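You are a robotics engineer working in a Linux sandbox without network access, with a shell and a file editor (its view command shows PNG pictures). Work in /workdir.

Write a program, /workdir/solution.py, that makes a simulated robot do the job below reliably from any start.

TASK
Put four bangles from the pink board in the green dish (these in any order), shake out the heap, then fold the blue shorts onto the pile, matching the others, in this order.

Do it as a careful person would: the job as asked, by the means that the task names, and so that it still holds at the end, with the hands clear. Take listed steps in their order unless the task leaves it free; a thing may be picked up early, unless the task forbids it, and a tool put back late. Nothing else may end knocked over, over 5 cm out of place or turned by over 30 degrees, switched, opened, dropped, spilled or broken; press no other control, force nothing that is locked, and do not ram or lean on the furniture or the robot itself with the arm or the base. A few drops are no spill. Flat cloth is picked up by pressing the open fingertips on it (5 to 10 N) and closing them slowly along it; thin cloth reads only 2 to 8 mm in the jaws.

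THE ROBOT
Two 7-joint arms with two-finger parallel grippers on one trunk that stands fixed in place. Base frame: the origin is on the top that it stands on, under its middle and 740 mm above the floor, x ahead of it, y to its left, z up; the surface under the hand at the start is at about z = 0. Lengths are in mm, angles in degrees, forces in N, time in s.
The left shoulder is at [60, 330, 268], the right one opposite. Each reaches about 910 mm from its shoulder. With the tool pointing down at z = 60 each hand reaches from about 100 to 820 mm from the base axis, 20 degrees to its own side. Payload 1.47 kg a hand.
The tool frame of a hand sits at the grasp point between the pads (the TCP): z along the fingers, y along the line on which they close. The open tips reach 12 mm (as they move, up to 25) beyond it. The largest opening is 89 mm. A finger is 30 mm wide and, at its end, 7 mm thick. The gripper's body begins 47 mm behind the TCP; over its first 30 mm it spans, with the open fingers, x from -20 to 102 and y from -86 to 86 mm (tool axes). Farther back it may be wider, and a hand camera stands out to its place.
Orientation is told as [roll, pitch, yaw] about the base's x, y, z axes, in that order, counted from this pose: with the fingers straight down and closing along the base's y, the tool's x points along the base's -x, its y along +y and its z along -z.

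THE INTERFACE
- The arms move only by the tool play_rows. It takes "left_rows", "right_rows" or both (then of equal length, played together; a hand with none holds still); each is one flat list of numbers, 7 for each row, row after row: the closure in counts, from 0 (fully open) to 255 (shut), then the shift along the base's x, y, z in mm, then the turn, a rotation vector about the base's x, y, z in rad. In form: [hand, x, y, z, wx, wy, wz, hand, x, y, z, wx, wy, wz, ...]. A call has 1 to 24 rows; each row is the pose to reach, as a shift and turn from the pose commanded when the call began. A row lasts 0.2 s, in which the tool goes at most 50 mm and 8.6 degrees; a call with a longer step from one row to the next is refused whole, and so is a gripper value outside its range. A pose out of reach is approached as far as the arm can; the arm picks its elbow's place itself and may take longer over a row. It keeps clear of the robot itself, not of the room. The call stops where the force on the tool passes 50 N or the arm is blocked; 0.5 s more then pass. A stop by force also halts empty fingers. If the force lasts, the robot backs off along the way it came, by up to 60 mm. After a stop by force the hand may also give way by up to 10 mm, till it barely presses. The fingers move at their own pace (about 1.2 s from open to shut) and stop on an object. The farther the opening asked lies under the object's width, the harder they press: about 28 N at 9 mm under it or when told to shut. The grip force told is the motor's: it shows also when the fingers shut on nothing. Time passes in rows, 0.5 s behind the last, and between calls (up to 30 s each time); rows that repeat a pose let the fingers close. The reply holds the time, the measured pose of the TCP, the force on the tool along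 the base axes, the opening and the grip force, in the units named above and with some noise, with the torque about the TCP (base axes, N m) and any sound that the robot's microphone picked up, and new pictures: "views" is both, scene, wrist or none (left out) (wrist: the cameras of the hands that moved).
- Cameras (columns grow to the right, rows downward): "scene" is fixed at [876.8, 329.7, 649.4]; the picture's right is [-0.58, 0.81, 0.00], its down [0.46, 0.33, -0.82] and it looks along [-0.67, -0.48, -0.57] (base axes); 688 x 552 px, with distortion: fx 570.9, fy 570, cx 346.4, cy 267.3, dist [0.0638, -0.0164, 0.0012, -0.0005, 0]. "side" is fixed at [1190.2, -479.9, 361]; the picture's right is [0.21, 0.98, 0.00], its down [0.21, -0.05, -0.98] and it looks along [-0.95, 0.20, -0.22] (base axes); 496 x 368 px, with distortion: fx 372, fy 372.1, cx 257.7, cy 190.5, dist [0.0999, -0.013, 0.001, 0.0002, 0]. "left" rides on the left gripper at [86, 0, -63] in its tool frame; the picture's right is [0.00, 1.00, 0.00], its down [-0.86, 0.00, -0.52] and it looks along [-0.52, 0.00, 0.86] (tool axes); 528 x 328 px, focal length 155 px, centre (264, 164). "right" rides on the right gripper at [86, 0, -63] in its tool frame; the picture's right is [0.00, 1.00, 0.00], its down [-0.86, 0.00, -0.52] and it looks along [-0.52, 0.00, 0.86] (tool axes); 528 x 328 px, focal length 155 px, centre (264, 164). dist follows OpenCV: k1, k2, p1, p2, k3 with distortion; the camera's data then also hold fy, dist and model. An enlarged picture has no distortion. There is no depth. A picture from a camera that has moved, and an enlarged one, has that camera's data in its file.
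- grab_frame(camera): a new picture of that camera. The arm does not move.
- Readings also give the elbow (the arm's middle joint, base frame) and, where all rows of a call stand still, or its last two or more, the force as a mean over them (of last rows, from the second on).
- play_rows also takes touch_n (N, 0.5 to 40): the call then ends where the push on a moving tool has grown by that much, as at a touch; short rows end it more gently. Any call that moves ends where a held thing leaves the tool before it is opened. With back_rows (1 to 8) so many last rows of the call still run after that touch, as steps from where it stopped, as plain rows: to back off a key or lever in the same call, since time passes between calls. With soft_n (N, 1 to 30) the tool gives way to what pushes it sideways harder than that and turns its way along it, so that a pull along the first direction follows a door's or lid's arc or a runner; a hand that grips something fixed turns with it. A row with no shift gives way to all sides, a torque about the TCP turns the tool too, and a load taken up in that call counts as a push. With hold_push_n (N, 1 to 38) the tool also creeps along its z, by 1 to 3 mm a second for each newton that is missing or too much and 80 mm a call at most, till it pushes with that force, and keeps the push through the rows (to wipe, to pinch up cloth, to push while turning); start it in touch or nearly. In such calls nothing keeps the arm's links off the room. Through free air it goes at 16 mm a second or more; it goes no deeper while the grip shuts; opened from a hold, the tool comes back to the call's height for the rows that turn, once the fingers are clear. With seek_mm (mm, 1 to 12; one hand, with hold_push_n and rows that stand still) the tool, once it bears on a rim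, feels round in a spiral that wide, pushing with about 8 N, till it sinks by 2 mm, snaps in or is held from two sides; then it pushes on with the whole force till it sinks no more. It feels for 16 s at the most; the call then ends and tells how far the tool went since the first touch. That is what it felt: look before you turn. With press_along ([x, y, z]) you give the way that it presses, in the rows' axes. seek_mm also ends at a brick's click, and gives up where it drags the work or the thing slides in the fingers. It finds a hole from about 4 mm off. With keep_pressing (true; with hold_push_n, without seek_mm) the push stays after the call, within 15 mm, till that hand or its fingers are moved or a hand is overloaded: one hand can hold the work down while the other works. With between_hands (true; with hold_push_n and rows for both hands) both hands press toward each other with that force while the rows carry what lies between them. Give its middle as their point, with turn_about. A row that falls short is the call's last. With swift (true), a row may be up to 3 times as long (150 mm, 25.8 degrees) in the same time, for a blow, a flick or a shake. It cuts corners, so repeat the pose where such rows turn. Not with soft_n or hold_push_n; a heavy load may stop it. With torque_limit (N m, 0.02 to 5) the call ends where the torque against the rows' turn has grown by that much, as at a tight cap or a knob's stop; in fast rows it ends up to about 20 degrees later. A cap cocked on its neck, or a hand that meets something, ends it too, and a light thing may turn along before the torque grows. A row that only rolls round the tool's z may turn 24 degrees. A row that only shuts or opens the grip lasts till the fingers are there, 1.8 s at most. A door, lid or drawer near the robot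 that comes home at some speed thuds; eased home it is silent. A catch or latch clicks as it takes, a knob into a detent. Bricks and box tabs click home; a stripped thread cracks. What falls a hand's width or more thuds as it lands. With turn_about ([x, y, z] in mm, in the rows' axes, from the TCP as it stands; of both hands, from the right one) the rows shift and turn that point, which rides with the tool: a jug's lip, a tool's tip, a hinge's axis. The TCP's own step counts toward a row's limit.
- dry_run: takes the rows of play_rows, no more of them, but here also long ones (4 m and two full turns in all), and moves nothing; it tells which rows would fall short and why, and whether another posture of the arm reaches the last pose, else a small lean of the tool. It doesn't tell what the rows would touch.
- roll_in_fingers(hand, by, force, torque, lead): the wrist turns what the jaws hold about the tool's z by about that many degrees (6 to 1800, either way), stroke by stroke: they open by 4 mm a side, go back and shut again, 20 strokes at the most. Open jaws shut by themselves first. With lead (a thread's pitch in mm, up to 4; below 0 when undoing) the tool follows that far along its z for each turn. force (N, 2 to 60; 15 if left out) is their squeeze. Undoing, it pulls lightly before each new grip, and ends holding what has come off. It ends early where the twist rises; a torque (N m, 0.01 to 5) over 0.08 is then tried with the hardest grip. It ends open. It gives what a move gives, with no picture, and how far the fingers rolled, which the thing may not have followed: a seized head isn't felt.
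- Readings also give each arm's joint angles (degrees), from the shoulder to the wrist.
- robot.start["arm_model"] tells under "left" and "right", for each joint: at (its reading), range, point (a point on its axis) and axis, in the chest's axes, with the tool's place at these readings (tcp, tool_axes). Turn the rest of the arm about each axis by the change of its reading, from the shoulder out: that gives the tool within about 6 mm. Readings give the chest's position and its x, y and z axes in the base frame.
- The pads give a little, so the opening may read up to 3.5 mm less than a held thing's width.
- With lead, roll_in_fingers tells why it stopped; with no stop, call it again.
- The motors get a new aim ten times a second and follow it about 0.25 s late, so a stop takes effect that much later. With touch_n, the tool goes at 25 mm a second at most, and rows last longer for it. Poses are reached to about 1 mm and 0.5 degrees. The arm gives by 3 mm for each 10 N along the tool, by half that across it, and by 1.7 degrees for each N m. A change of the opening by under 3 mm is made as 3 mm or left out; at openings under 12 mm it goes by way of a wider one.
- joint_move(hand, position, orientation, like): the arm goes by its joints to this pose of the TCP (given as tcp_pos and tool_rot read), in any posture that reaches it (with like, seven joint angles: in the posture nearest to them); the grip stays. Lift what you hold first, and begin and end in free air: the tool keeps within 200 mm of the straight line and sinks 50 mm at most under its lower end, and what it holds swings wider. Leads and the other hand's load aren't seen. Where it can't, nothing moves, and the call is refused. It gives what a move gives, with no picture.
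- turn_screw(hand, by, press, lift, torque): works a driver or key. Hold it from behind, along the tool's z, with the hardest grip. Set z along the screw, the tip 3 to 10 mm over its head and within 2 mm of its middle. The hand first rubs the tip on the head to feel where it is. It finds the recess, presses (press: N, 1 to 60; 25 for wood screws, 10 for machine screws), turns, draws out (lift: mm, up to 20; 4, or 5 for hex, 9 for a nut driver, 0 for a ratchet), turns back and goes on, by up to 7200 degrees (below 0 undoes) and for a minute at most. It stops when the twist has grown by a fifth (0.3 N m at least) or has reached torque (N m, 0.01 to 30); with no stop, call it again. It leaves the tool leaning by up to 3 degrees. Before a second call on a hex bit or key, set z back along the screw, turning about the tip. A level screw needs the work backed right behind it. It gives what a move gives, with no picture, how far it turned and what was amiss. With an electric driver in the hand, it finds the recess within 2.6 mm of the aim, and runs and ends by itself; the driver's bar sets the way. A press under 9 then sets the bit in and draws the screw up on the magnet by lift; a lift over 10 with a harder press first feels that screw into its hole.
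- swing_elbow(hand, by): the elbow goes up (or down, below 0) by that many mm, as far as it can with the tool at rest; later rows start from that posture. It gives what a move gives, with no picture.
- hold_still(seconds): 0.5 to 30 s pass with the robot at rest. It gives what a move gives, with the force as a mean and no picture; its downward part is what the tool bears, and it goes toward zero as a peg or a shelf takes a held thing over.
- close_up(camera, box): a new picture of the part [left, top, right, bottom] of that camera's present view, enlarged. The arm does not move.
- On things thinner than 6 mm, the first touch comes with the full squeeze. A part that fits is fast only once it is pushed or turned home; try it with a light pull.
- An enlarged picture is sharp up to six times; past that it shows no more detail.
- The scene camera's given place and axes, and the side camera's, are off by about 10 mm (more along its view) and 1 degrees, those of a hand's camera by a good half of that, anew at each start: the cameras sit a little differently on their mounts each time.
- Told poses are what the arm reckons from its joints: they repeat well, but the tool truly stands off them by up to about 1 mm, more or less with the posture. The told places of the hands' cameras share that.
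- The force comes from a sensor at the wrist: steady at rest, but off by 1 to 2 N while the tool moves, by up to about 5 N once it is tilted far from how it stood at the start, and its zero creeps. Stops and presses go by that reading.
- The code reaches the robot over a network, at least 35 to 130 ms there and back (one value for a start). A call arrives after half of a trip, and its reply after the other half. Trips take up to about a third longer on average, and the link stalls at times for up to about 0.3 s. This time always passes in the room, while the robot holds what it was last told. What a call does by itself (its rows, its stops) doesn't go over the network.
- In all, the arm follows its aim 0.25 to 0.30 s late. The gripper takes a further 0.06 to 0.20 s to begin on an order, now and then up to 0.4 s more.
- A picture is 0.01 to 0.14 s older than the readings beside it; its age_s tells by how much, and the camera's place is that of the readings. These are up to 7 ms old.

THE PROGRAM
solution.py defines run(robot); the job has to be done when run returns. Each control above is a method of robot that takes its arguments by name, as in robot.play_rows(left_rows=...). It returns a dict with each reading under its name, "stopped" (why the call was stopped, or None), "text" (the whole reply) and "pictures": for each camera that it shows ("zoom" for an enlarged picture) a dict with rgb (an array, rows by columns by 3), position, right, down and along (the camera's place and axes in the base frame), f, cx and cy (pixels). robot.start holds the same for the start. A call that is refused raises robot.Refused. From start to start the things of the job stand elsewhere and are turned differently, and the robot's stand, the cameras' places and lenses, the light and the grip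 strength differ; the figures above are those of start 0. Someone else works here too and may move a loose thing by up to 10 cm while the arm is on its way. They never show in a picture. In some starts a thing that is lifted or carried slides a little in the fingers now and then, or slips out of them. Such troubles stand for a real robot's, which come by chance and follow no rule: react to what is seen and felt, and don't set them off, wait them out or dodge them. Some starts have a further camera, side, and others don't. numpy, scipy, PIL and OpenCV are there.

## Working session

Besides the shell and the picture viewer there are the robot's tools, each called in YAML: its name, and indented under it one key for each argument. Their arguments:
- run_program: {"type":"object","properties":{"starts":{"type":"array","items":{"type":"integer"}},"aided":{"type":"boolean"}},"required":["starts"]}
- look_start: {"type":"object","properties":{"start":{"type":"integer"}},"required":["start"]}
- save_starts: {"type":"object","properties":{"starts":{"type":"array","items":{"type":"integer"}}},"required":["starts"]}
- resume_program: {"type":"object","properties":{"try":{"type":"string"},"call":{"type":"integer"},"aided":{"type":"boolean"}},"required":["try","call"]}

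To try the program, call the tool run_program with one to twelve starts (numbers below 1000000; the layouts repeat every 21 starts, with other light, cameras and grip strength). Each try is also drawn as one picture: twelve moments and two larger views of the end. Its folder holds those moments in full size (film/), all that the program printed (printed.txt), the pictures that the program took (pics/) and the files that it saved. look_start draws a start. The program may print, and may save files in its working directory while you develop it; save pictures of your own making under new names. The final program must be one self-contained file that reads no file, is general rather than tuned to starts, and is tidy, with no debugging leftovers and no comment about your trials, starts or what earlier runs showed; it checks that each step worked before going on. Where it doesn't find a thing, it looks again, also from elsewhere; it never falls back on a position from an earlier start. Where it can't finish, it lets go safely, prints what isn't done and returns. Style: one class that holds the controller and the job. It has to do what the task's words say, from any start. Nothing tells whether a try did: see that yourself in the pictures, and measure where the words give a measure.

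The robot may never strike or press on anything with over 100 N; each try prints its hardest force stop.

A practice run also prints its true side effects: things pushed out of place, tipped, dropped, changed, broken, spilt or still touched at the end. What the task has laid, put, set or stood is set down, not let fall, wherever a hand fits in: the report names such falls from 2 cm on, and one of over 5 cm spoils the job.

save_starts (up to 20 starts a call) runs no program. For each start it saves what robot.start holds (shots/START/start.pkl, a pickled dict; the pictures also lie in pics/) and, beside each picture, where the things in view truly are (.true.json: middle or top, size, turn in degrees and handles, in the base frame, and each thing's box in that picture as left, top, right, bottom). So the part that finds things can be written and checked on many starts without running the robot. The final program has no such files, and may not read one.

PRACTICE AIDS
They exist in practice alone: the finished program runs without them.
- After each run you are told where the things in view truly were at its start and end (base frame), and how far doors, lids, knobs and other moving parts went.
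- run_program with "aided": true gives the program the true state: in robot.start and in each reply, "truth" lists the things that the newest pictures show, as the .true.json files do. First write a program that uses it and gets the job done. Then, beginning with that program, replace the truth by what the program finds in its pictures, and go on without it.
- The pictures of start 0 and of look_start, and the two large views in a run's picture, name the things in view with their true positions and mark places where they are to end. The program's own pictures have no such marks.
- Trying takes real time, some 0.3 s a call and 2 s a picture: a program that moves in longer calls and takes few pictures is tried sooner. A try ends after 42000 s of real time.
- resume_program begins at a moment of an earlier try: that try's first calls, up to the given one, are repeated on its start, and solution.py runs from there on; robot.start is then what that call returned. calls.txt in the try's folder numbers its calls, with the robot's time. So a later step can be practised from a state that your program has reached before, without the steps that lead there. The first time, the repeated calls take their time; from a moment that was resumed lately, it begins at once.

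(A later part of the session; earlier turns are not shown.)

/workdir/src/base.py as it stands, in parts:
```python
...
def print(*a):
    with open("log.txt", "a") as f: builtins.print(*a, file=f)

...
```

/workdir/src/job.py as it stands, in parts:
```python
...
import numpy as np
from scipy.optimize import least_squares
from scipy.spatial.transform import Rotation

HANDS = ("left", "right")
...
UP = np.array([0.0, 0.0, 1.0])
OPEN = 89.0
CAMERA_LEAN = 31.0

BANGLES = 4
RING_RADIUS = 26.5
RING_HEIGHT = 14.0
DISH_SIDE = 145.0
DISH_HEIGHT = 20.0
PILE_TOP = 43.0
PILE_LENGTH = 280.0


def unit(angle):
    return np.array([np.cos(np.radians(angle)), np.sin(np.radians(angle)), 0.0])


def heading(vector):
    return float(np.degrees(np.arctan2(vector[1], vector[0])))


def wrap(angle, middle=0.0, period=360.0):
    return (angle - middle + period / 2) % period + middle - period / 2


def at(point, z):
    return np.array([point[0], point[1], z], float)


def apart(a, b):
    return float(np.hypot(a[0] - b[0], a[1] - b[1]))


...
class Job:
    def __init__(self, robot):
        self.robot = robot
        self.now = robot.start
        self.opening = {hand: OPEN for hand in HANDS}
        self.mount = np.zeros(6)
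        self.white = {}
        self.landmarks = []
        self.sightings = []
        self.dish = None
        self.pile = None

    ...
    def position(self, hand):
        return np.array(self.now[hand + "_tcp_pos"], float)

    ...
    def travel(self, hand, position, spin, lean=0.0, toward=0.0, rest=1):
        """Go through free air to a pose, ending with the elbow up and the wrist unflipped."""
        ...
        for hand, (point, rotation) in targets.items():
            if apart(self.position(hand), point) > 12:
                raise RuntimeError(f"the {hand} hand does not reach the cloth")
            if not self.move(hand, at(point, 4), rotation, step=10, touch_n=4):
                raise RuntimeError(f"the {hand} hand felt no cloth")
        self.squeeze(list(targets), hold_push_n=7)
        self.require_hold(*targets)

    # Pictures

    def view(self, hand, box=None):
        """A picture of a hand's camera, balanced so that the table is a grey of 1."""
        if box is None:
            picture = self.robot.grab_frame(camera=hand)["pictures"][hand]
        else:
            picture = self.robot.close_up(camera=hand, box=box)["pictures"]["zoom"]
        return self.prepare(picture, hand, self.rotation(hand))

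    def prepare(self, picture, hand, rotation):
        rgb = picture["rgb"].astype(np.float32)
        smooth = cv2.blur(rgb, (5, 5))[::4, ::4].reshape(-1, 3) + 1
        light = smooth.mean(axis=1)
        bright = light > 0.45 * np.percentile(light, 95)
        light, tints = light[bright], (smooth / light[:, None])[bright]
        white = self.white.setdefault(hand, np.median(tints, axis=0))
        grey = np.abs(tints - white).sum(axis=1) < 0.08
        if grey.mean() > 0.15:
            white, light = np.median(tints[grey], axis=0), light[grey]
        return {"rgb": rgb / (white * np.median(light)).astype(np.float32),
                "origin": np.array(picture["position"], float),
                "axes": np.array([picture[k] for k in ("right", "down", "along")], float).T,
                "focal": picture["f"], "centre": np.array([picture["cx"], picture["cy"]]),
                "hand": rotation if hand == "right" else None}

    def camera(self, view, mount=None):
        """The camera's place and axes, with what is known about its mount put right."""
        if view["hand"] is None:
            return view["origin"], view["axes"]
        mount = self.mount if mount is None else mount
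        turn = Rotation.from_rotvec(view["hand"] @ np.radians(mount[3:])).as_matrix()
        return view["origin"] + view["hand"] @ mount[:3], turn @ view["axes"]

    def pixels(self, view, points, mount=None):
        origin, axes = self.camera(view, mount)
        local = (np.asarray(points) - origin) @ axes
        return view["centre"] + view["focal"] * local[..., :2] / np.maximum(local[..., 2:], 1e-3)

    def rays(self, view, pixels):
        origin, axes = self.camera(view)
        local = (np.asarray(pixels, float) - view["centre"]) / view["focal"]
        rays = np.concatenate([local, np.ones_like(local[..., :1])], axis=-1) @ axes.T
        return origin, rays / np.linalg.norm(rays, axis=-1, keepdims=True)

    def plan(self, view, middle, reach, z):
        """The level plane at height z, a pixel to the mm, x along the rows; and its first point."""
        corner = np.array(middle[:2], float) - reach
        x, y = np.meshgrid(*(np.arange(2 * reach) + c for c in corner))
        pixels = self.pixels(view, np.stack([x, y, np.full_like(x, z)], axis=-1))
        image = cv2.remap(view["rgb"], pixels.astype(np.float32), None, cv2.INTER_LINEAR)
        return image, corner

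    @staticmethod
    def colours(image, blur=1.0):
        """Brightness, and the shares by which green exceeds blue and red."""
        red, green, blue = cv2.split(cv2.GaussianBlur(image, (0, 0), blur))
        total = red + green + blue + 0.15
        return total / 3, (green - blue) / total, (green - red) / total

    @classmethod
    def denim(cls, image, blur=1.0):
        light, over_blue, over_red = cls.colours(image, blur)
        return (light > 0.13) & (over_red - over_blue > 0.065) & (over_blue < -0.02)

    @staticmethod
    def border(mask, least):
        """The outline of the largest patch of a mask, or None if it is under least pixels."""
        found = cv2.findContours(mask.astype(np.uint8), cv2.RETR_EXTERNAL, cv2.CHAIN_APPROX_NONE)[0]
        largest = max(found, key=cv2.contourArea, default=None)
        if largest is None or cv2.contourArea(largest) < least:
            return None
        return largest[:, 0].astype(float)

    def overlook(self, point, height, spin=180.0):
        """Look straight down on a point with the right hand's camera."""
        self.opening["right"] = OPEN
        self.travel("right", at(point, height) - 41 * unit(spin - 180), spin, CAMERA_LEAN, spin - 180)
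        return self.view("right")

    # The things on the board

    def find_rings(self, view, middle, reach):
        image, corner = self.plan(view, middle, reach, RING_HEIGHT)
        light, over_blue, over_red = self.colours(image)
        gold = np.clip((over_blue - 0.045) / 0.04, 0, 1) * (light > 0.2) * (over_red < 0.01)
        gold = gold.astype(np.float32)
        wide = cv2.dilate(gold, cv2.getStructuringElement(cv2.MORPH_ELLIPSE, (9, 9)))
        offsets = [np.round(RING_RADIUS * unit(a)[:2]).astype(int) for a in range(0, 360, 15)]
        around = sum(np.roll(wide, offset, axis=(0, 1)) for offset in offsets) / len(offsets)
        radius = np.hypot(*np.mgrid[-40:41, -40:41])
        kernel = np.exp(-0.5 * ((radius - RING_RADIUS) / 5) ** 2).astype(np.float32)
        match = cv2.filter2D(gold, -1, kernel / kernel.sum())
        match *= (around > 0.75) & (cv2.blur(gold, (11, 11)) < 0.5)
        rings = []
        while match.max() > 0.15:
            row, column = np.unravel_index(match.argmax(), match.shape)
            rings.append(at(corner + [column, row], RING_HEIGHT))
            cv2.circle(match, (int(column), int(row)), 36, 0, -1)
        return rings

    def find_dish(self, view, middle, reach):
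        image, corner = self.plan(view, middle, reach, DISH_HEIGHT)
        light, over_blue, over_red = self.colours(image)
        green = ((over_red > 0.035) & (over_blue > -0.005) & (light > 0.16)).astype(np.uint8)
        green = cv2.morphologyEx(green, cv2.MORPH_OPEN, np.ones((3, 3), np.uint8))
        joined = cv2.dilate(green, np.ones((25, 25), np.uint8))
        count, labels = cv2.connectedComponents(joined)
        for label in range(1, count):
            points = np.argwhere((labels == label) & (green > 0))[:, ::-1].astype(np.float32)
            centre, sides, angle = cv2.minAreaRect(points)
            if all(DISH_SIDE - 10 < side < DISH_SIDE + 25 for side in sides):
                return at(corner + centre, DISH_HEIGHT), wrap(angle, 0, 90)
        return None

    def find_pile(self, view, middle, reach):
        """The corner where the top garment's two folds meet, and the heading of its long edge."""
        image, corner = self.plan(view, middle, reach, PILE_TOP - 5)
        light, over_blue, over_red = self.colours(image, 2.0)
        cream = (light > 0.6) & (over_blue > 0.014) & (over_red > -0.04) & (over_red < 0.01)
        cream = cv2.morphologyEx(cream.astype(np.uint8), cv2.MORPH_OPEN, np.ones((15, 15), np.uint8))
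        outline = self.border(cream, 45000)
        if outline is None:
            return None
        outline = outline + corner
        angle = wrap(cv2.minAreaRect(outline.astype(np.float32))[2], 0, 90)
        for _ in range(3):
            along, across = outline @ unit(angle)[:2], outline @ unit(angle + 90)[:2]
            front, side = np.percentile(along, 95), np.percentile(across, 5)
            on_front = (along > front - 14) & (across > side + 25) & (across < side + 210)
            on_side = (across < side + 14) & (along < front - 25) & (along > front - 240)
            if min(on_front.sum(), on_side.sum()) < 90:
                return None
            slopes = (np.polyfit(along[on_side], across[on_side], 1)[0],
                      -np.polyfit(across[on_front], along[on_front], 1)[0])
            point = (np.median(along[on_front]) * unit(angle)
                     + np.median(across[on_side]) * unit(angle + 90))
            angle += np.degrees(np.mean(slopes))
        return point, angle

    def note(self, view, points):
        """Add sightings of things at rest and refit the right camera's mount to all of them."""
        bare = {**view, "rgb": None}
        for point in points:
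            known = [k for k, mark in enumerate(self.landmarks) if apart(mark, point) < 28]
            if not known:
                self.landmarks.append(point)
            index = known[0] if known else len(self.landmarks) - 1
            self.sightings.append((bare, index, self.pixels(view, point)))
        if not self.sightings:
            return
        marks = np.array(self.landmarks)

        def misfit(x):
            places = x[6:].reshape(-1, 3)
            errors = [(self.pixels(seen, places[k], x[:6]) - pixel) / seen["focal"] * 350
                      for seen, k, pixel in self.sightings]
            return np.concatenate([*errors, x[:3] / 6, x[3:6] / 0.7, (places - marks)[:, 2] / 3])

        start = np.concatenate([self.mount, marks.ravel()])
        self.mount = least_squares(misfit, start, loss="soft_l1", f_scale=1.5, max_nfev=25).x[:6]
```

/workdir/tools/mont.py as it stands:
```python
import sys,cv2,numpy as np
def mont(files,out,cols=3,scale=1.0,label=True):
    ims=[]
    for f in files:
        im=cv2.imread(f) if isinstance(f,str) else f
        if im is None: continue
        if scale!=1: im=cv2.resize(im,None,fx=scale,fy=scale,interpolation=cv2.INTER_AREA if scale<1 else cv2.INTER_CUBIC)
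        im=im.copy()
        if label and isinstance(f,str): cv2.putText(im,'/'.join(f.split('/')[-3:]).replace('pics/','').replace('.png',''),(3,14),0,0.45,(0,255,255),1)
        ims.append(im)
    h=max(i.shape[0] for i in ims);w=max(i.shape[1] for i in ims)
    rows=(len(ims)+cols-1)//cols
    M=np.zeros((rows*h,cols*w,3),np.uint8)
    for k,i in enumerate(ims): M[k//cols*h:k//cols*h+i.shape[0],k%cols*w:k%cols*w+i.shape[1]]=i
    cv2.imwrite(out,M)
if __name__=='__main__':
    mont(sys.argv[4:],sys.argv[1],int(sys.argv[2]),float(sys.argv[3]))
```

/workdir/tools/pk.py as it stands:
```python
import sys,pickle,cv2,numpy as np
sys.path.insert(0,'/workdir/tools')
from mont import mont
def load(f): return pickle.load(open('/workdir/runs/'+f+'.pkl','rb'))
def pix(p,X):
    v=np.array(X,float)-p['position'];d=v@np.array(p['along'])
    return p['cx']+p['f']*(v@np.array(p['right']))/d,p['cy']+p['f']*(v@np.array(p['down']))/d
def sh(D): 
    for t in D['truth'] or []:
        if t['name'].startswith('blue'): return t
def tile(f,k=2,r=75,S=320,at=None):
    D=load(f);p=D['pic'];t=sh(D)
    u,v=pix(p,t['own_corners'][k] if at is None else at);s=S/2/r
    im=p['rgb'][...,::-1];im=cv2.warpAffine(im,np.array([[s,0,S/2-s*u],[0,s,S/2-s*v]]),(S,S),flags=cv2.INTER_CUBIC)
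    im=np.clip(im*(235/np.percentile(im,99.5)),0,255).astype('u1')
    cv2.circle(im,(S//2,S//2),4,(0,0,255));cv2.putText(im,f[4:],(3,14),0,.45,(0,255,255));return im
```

View /workdir/tmp/a.png

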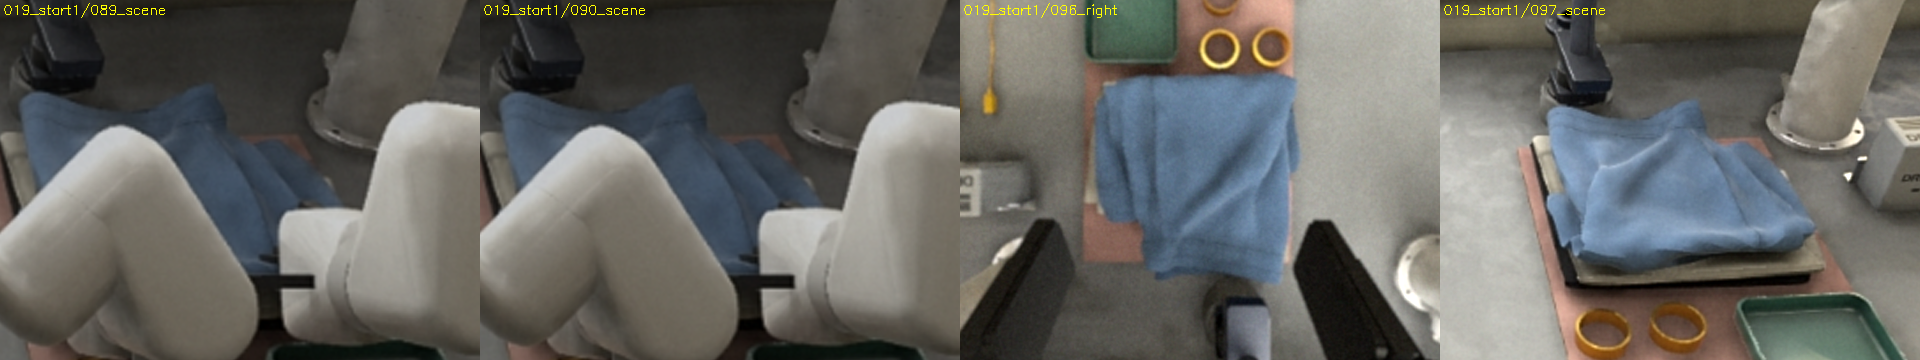

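```bash
cd /workdir; python3 - <<'E'
s=open('src/job.py').read()
head=s[:s.index('    # Pictures')]
head=head.replace('''from scipy.optimize import least_squares
''','''from scipy.ndimage import minimum_filter1d
from scipy.optimize import least_squares
''').replace('''CAMERA_LEAN = 31.0
''','''TABLE_FRONT = 600.0
''').replace('''DISH_HEIGHT = 20.0
PILE_TOP = 43.0
PILE_LENGTH = 280.0
''','''DISH_RIM = 30.0
PILE_TOP = 43.0
PILE_LENGTH = 280.0
PILE_WIDTH = 319.0
WAIST = 375.0
WAISTBAND = 37.0
RISE = 290.0
''').replace('''        self.mount = np.zeros(6)
''','''        self.mount = {hand: np.zeros(6) for hand in HANDS}
''').replace('''        self.landmarks = []
        self.sightings = []
''','')
body='''    # Pictures

    def view(self, hand, around=None, size=None):
        """A picture of a hand's camera, enlarged to size mm around a point if one is given."""
        whole = self.balanced(self.robot.grab_frame(camera=hand)["pictures"][hand], hand)
        if around is None:
            return whole
        half = whole["focal"] * size / 2 / np.linalg.norm(around - whole["origin"])
        limit = np.array(whole["rgb"].shape[1::-1])
        middle = np.clip(self.pixels(whole, around), 20, limit - 20)
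        box = [*np.maximum(middle - half, 0), *np.minimum(middle + half, limit)]
        reply = self.robot.close_up(camera=hand, box=[int(v) for v in box])
        return self.balanced(reply["pictures"]["zoom"], hand)

    def balanced(self, picture, hand):
        """A picture with its camera's data, scaled so that the table is a grey of 1."""
        rgb = picture["rgb"].astype(np.float32)
        smooth = cv2.blur(rgb, (5, 5))[::4, ::4].reshape(-1, 3) + 1
        light = smooth.mean(axis=1)
        bright = light > 0.45 * np.percentile(light, 95)
        light, tints = light[bright], (smooth / light[:, None])[bright]
        white = self.white.setdefault(hand, np.median(tints, axis=0))
        grey = np.abs(tints - white).sum(axis=1) < 0.08
        if grey.mean() > 0.15:
            white, light = np.median(tints[grey], axis=0), light[grey]
        return {"rgb": rgb / (white * np.median(light)).astype(np.float32), "hand": hand,
                "origin": np.array(picture["position"], float),
                "axes": np.array([picture[k] for k in ("right", "down", "along")], float).T,
                "focal": picture["f"], "centre": np.array([picture["cx"], picture["cy"]])}

    def camera(self, view):
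        """The camera's place and axes, with what is known about its mount put right."""
        mount = self.mount[view["hand"]]
        turn = Rotation.from_rotvec(np.radians(mount[3:])).as_matrix()
        return view["origin"] + view["axes"] @ mount[:3], view["axes"] @ turn

    def pixels(self, view, points):
        origin, axes = self.camera(view)
        local = (np.asarray(points) - origin) @ axes
        return view["centre"] + view["focal"] * local[..., :2] / np.maximum(local[..., 2:], 1e-3)

    def rays(self, view, pixels):
        origin, axes = self.camera(view)
        local = (np.asarray(pixels, float) - view["centre"]) / view["focal"]
        rays = np.concatenate([local, np.ones_like(local[..., :1])], axis=-1) @ axes.T
        return origin, rays / np.linalg.norm(rays, axis=-1, keepdims=True)

    def sample(self, view, points):
        pixels = self.pixels(view, points).astype(np.float32)
        return cv2.remap(view["rgb"], pixels, None, cv2.INTER_LINEAR)

    def plan(self, view, middle, reach, z):
        """The level plane at height z, a pixel to the mm, x along the rows; and its first point."""
        first = np.array(middle[:2], float) - reach
        x, y = np.meshgrid(*(np.arange(2 * reach) + c for c in first))
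        return self.sample(view, np.stack([x, y, np.full_like(x, z)], axis=-1)), first

    @staticmethod
    def colours(image, blur=1.0):
        """Brightness, and the shares by which green exceeds blue and red."""
        red, green, blue = cv2.split(cv2.GaussianBlur(image, (0, 0), blur))
        total = red + green + blue + 0.15
        return total / 3, (green - blue) / total, (green - red) / total

    @classmethod
    def denim(cls, image):
        light, over_blue, over_red = cls.colours(image)
        return (light > 0.13) & (over_red - over_blue > 0.065) & (over_blue < -0.02)

    @staticmethod
    def border(mask, least):
        """The outline of a mask's largest patch in steps of a pixel; None if under least pixels."""
        found = cv2.findContours(mask.astype(np.uint8), cv2.RETR_EXTERNAL, cv2.CHAIN_APPROX_NONE)[0]
        largest = max(found, key=cv2.contourArea, default=None)
        if largest is None or cv2.contourArea(largest) < least:
            return None
        points = largest[:, 0].astype(float)
        points = sum(np.roll(points, k, axis=0) for k in (-1, 0, 1)) / 3
        length = np.cumsum(np.linalg.norm(points - np.roll(points, 1, axis=0), axis=1))
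        marks = np.arange(length[-1])
        return np.stack([np.interp(marks, length, p, period=length[-1]) for p in points.T], axis=1)

    @staticmethod
    def corners(outline, span, widest):
        """The indices and angles of an outline's convex corners."""
        back, ahead = ((np.roll(outline, k, axis=0) - outline)[:, :2] @ [1, 1j] for k in (span, -span))
        angles = np.angle(ahead * back.conj(), deg=True) % 360
        sharpest = angles == minimum_filter1d(angles, 2 * span + 1, mode="wrap")
        indices = np.flatnonzero(sharpest & (angles < widest))
        return indices, angles[indices]

    def overlook(self, point, height, spin=180.0, size=None):
        """Look down on a point with the right hand's camera, clear of its fingers."""
        self.opening["right"] = OPEN
        self.travel("right", at(point, height) - 68 * unit(spin - 180), spin, 14, spin - 180)
        return self.view("right", None if size is None else at(point, 0), size)

    # The things on the board

    def find_rings(self, view, middle, reach):
        image, first = self.plan(view, middle, reach, RING_HEIGHT)
        light, over_blue, over_red = self.colours(image)
        gold = np.clip((over_blue - 0.045) / 0.04, 0, 1) * (light > 0.2) * (over_red < 0.01)
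        gold = gold.astype(np.float32)
        wide = cv2.dilate(gold, cv2.getStructuringElement(cv2.MORPH_ELLIPSE, (9, 9)))
        offsets = [np.round(RING_RADIUS * unit(a)[:2]).astype(int) for a in range(0, 360, 15)]
        around = sum(np.roll(wide, offset, axis=(0, 1)) for offset in offsets) / len(offsets)
        radius = np.hypot(*np.mgrid[-40:41, -40:41])
        kernel = np.exp(-0.5 * ((radius - RING_RADIUS) / 5) ** 2).astype(np.float32)
        match = cv2.filter2D(gold, -1, kernel / kernel.sum())
        match *= (around > 0.75) & (cv2.blur(gold, (11, 11)) < 0.5)
        rings = []
        while match.max() > 0.15:
            row, column = np.unravel_index(match.argmax(), match.shape)
            rings.append(at(first + [column, row], RING_HEIGHT))
            cv2.circle(match, (int(column), int(row)), 36, 0, -1)
        return rings

    def find_dish(self, view, middle, reach):
        """The middle of the dish's rim and the heading of a side."""
        image, first = self.plan(view, middle, reach, DISH_RIM)
        light, over_blue, over_red = self.colours(image)
        green = ((over_red > 0.035) & (over_blue > -0.005) & (light > 0.16)).astype(np.uint8)
        green = cv2.morphologyEx(green, cv2.MORPH_OPEN, np.ones((3, 3), np.uint8))
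        count, labels = cv2.connectedComponents(cv2.dilate(green, np.ones((25, 25), np.uint8)))
        for label in range(1, count):
            points = np.argwhere((labels == label) & (green > 0))[:, ::-1].astype(np.float32)
            centre, sides, angle = cv2.minAreaRect(points)
            if all(DISH_SIDE - 12 < side < DISH_SIDE + 25 for side in sides):
                return at(first + centre, DISH_RIM), wrap(angle, 0, 90)
        return None

    def find_pile(self, view, middle, reach):
        """The corner where the top garment's two folds meet, and the heading of its long edge."""
        image, first = self.plan(view, middle, reach, PILE_TOP - 5)
        light, over_blue, over_red = self.colours(image, 2.0)
        cream = (light > 0.6) & (over_blue > 0.014) & (over_red > -0.04) & (over_red < 0.01)
        cream = cv2.morphologyEx(cream.astype(np.uint8), cv2.MORPH_OPEN, np.ones((15, 15), np.uint8))
        outline = self.border(cream, 45000)
        if outline is None:
            return None
        outline = outline + first
        angle = wrap(cv2.minAreaRect(outline.astype(np.float32))[2], 0, 90)
        for _ in range(3):
            along, across = outline @ unit(angle)[:2], outline @ unit(angle + 90)[:2]
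            front, side = np.percentile(along, 95), np.percentile(across, 5)
            on_front = (along > front - 14) & (across > side + 25) & (across < side + 210)
            on_side = (across < side + 14) & (along < front - 25) & (along > front - 240)
            if min(on_front.sum(), on_side.sum()) < 90:
                return None
            slopes = (np.polyfit(along[on_side], across[on_side], 1)[0],
                      -np.polyfit(across[on_front], along[on_front], 1)[0])
            point = (np.median(along[on_front]) * unit(angle)
                     + np.median(across[on_side]) * unit(angle + 90))
            angle += np.degrees(np.mean(slopes))
        return at(point, PILE_TOP - 5), angle

    def calibrate(self, views):
        """Fit the right camera's mount so that several views agree on the things of the board."""
        marks, sightings = [], []
        for view in views:
            things = self.find_dish(view, (450, -80), 400), self.find_pile(view, (260, 0), 340)
            for point in self.find_rings(view, (450, -120), 340) + [t[0] for t in things if t]:
                known = [k for k, mark in enumerate(marks) if np.linalg.norm(mark - point) < 30]
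                if not known:
                    marks.append(point)
                sightings.append((view, known[0] if known else len(marks) - 1, self.pixels(view, point)))
        if not sightings:
            return
        marks = np.array(marks)

        def misfit(x):
            self.mount["right"], places = x[:6], x[6:].reshape(-1, 3)
            errors = [(self.pixels(view, places[k]) - pixel) / view["focal"] * 300
                      for view, k, pixel in sightings]
            return np.concatenate([*errors, x[:6] / [5, 5, 10, 0.7, 0.7, 0.7], (places - marks)[:, 2] / 3])

        start = np.concatenate([self.mount["right"], marks.ravel()])
        self.mount["right"] = least_squares(misfit, start, loss="soft_l1", f_scale=1.5, max_nfev=15).x[:6]

    # The shorts in the pictures

    def cloth_outline(self, view, middle, reach, z=8.0):
        image, first = self.plan(view, middle, reach, z)
        outline = self.border(self.denim(image), 4000)
        if outline is None:
            return None
        return np.column_stack([outline + first, np.zeros(len(outline))])

    def stitch_line(self, view, tip, along, inward):
        """How clearly the waistband's stitching runs beside the edge that leaves a corner."""
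        s, t = np.meshgrid(np.arange(20.0, 66.0), np.arange(WAISTBAND - 14, WAISTBAND + 15))
        best = 0.0
        for slope in np.linspace(-0.2, 0.2, 9):
            offset = t + slope * (s - 40)
            strip = self.sample(view, at(tip, 8) + s[..., None] * along + offset[..., None] * inward)
            if self.denim(strip).mean() < 0.9:
                continue
            light = np.log(strip.sum(axis=2) + 0.05)
            above, line, below = light[:-8], light[4:-4], light[8:]
            dip = np.minimum(np.clip(above - line, -0.1, 0.1).mean(axis=1),
                             np.clip(below - line, -0.1, 0.1).mean(axis=1))
            best = max(best, dip.max())
        return best

    def cloth_corners(self, view, outline):
        """The outline's corners as (likeness to a waist corner, tip, inward heading), best first."""
        found = []
        for index, angle in zip(*self.corners(outline, 18, 130)):
            around = np.roll(outline, -index, axis=0)
            tip = around[0]
            sides = [heading(around[sign * 22] - around[sign * 4]) for sign in (1, -1)]
            inward = heading(unit(sides[0]) + unit(sides[1]))
            likeness = 0.0
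            for sign in (1, -1):
                along = unit(heading(around[sign * 65] - around[sign * 8]))
                across = np.cross(UP, along)
                across *= np.sign(across @ unit(inward))
                bow = np.ptp(around[sign * np.arange(8, 66)] @ across)
                likeness = max(likeness, min(self.stitch_line(view, tip, along, across) / 0.02, 1.5)
                               + np.exp(-bow / 5))
            found.append((likeness - abs(angle - 95) / 40, tip, inward))
        return sorted(found, key=lambda corner: -corner[0])

    def find_free_corner(self, views):
        """The waist's other corner, where the silhouettes of the hanging shorts agree on a tip."""
        top = self.position("right")
        sights = []
        for view in views:
            outline = self.border(self.denim(view["rgb"]), 1500)
            if outline is None:
                continue
            distance = np.linalg.norm(view["origin"] - top + WAIST * UP)
            indices, angles = self.corners(outline, max(5, int(18 * view["focal"] / distance)), 140)
            tips = outline[indices]
            inside = np.all((tips > 4) & (tips < np.array(view["rgb"].shape[1::-1]) - 5), axis=1)
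            if inside.any():
                sights.append((*self.rays(view, tips[inside]), np.minimum((160 - angles[inside]) / 60, 1)))
        best, corner = 1.0, None
        for (a, first, _), (b, second, _) in combinations(sights, 2):
            for ray in first:
                for other in second:
                    s, t = np.linalg.lstsq(np.stack([ray, -other], axis=1), b - a, rcond=None)[0]
                    point = (a + s * ray + b + t * other) / 2
                    if not (WAIST - 75 < top[2] - point[2] < WAIST + 15 and apart(point, top) < 170
                            and ray @ other < 0.96):
                        continue
                    support = sum(
                        np.max(weights * np.exp(-np.sum(np.cross(rays, point - origin) ** 2, axis=1) / 250))
                        for origin, rays, weights in sights)
                    if support > best:
                        best, corner = support, point
        return corner
'''
open('src/job.py','w').write(head+body)
E
cat > tmp/p3.py <<'E'
import sys,time,os;sys.path[:0]=['/workdir/tools','/workdir/src']
from pk import *
from job import *
np.set_printoptions(precision=1,suppress=True)
class R: start={}
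for s in(1,2,4,6,9,12):
    j=Job(R);j.balanced(load(f'023_start{s}/board0')['pic'],'right')
    for n in ('heap','heapnear'):
        D=load(f'023_start{s}/{n}');v=j.balanced(D['pic'],'right');W=np.array(sh(D)['own_corners'][3])
        o=j.cloth_outline(v,W+[100,0,0],300)
        print(s,n,[(round(c[0],2),(c[1]-W)[:2].round().tolist(),round(c[2])) for c in j.cloth_corners(v,o)[:4]])
    if os.path.exists(f'runs/023_start{s}/hang2.pkl'):
        Ds=[load(f'023_start{s}/hang{k}') for k in range(3)]
        j.now={'right_tcp_pos':Ds[0]['pose']['right'][0]}
        print('   W2',j.find_free_corner([j.balanced(D['pic'],'left') for D in Ds]),[sh(D)['own_corners'][2] for D in Ds])
E
python3 tmp/p3.py
```

```text
1 heap [(np.float64(2.08), [-12.0, -2.0], 1), (np.float64(-0.2), [278.0, -2.0], -154), (np.float64(-0.22), [57.0, -209.0], 69)]
1 heapnear [(np.float64(2.19), [-15.0, 1.0], 0), (np.float64(1.29), [160.0, 67.0], -141), (np.float64(0.28), [41.0, -286.0], 61)]
   W2 [ 299.2 -331.2  315. ] [[291.0, -340.0, 310.0], [298.0, -335.0, 310.0], [301.0, -332.0, 310.0]]
2 heap [(np.float64(2.16), [-6.0, -3.0], 7), (np.float64(1.42), [232.0, -136.0], 147), (np.float64(0.62), [271.0, 22.0], -141), (np.float64(-0.32), [77.0, -193.0], 68)]
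2 heapnear [(np.float64(2.28), [-12.0, -1.0], 6), (np.float64(1.04), [61.0, -250.0], 66), (np.float64(0.99), [156.0, 73.0], -134), (np.float64(0.58), [182.0, -188.0], 155)]
   W2 [ 304.5 -333.2  305.2] [[285.0, -342.0, 305.0], [305.0, -334.0, 302.0], [307.0, -331.0, 303.0]]
4 heap [(np.float64(2.12), [-4.0, 9.0], -1), (np.float64(1.56), [217.0, -165.0], 141), (np.float64(0.57), [280.0, -7.0], -140), (np.float64(0.13), [44.0, -194.0], 25)]
4 heapnear [(np.float64(2.17), [-3.0, 8.0], -5), (np.float64(1.18), [168.0, 58.0], -144), (np.float64(0.84), [36.0, -259.0], 57)]
   W2 [ 293.8 -343.6  296.8] [[300.0, -319.0, 305.0], [304.0, -327.0, 302.0], [294.0, -338.0, 302.0]]
6 heap [(np.float64(1.96), [259.0, -74.0], 159), (np.float64(1.94), [-12.0, 6.0], 19), (np.float64(0.59), [33.0, -121.0], 54), (np.float64(0.18), [261.0, 92.0], -132)]
6 heapnear [(np.float64(2.15), [-16.0, 3.0], 20), (np.float64(1.36), [133.0, 117.0], -121), (np.float64(0.63), [116.0, -232.0], 78)]
   W2 [ 304.8 -334.8  306.3] [[266.0, -358.0, 291.0], [300.0, -332.0, 288.0], [301.0, -331.0, 289.0]]
9 heap [(np.float64(2.2), [-14.0, 4.0], 3), (np.float64(0.97), [235.0, -138.0], 159), (np.float64(0.47), [278.0, 14.0], -140), (np.float64(0.07), [67.0, -206.0], 76)]
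9 heapnear [(np.float64(2.15), [-14.0, 9.0], 2), (np.float64(1.02), [159.0, 78.0], -139), (np.float64(0.68), [54.0, -283.0], 65)]
12 heap [(np.float64(2.06), [1.0, -5.0], -23), (np.float64(0.75), [-17.0, -163.0], 45), (np.float64(0.12), [250.0, -106.0], -165), (np.float64(-0.3), [5.0, -223.0], 35)]
12 heapnear [(np.float64(2.29), [-8.0, -4.0], -22), (np.float64(0.88), [-51.0, -241.0], 38), (np.float64(0.84), [80.0, -243.0], 122), (np.float64(0.82), [168.0, -14.0], -160)]
   W2 None [[365.0, -340.0, 312.0], [377.0, -344.0, 310.0], [363.0, -342.0, 311.0]]
```

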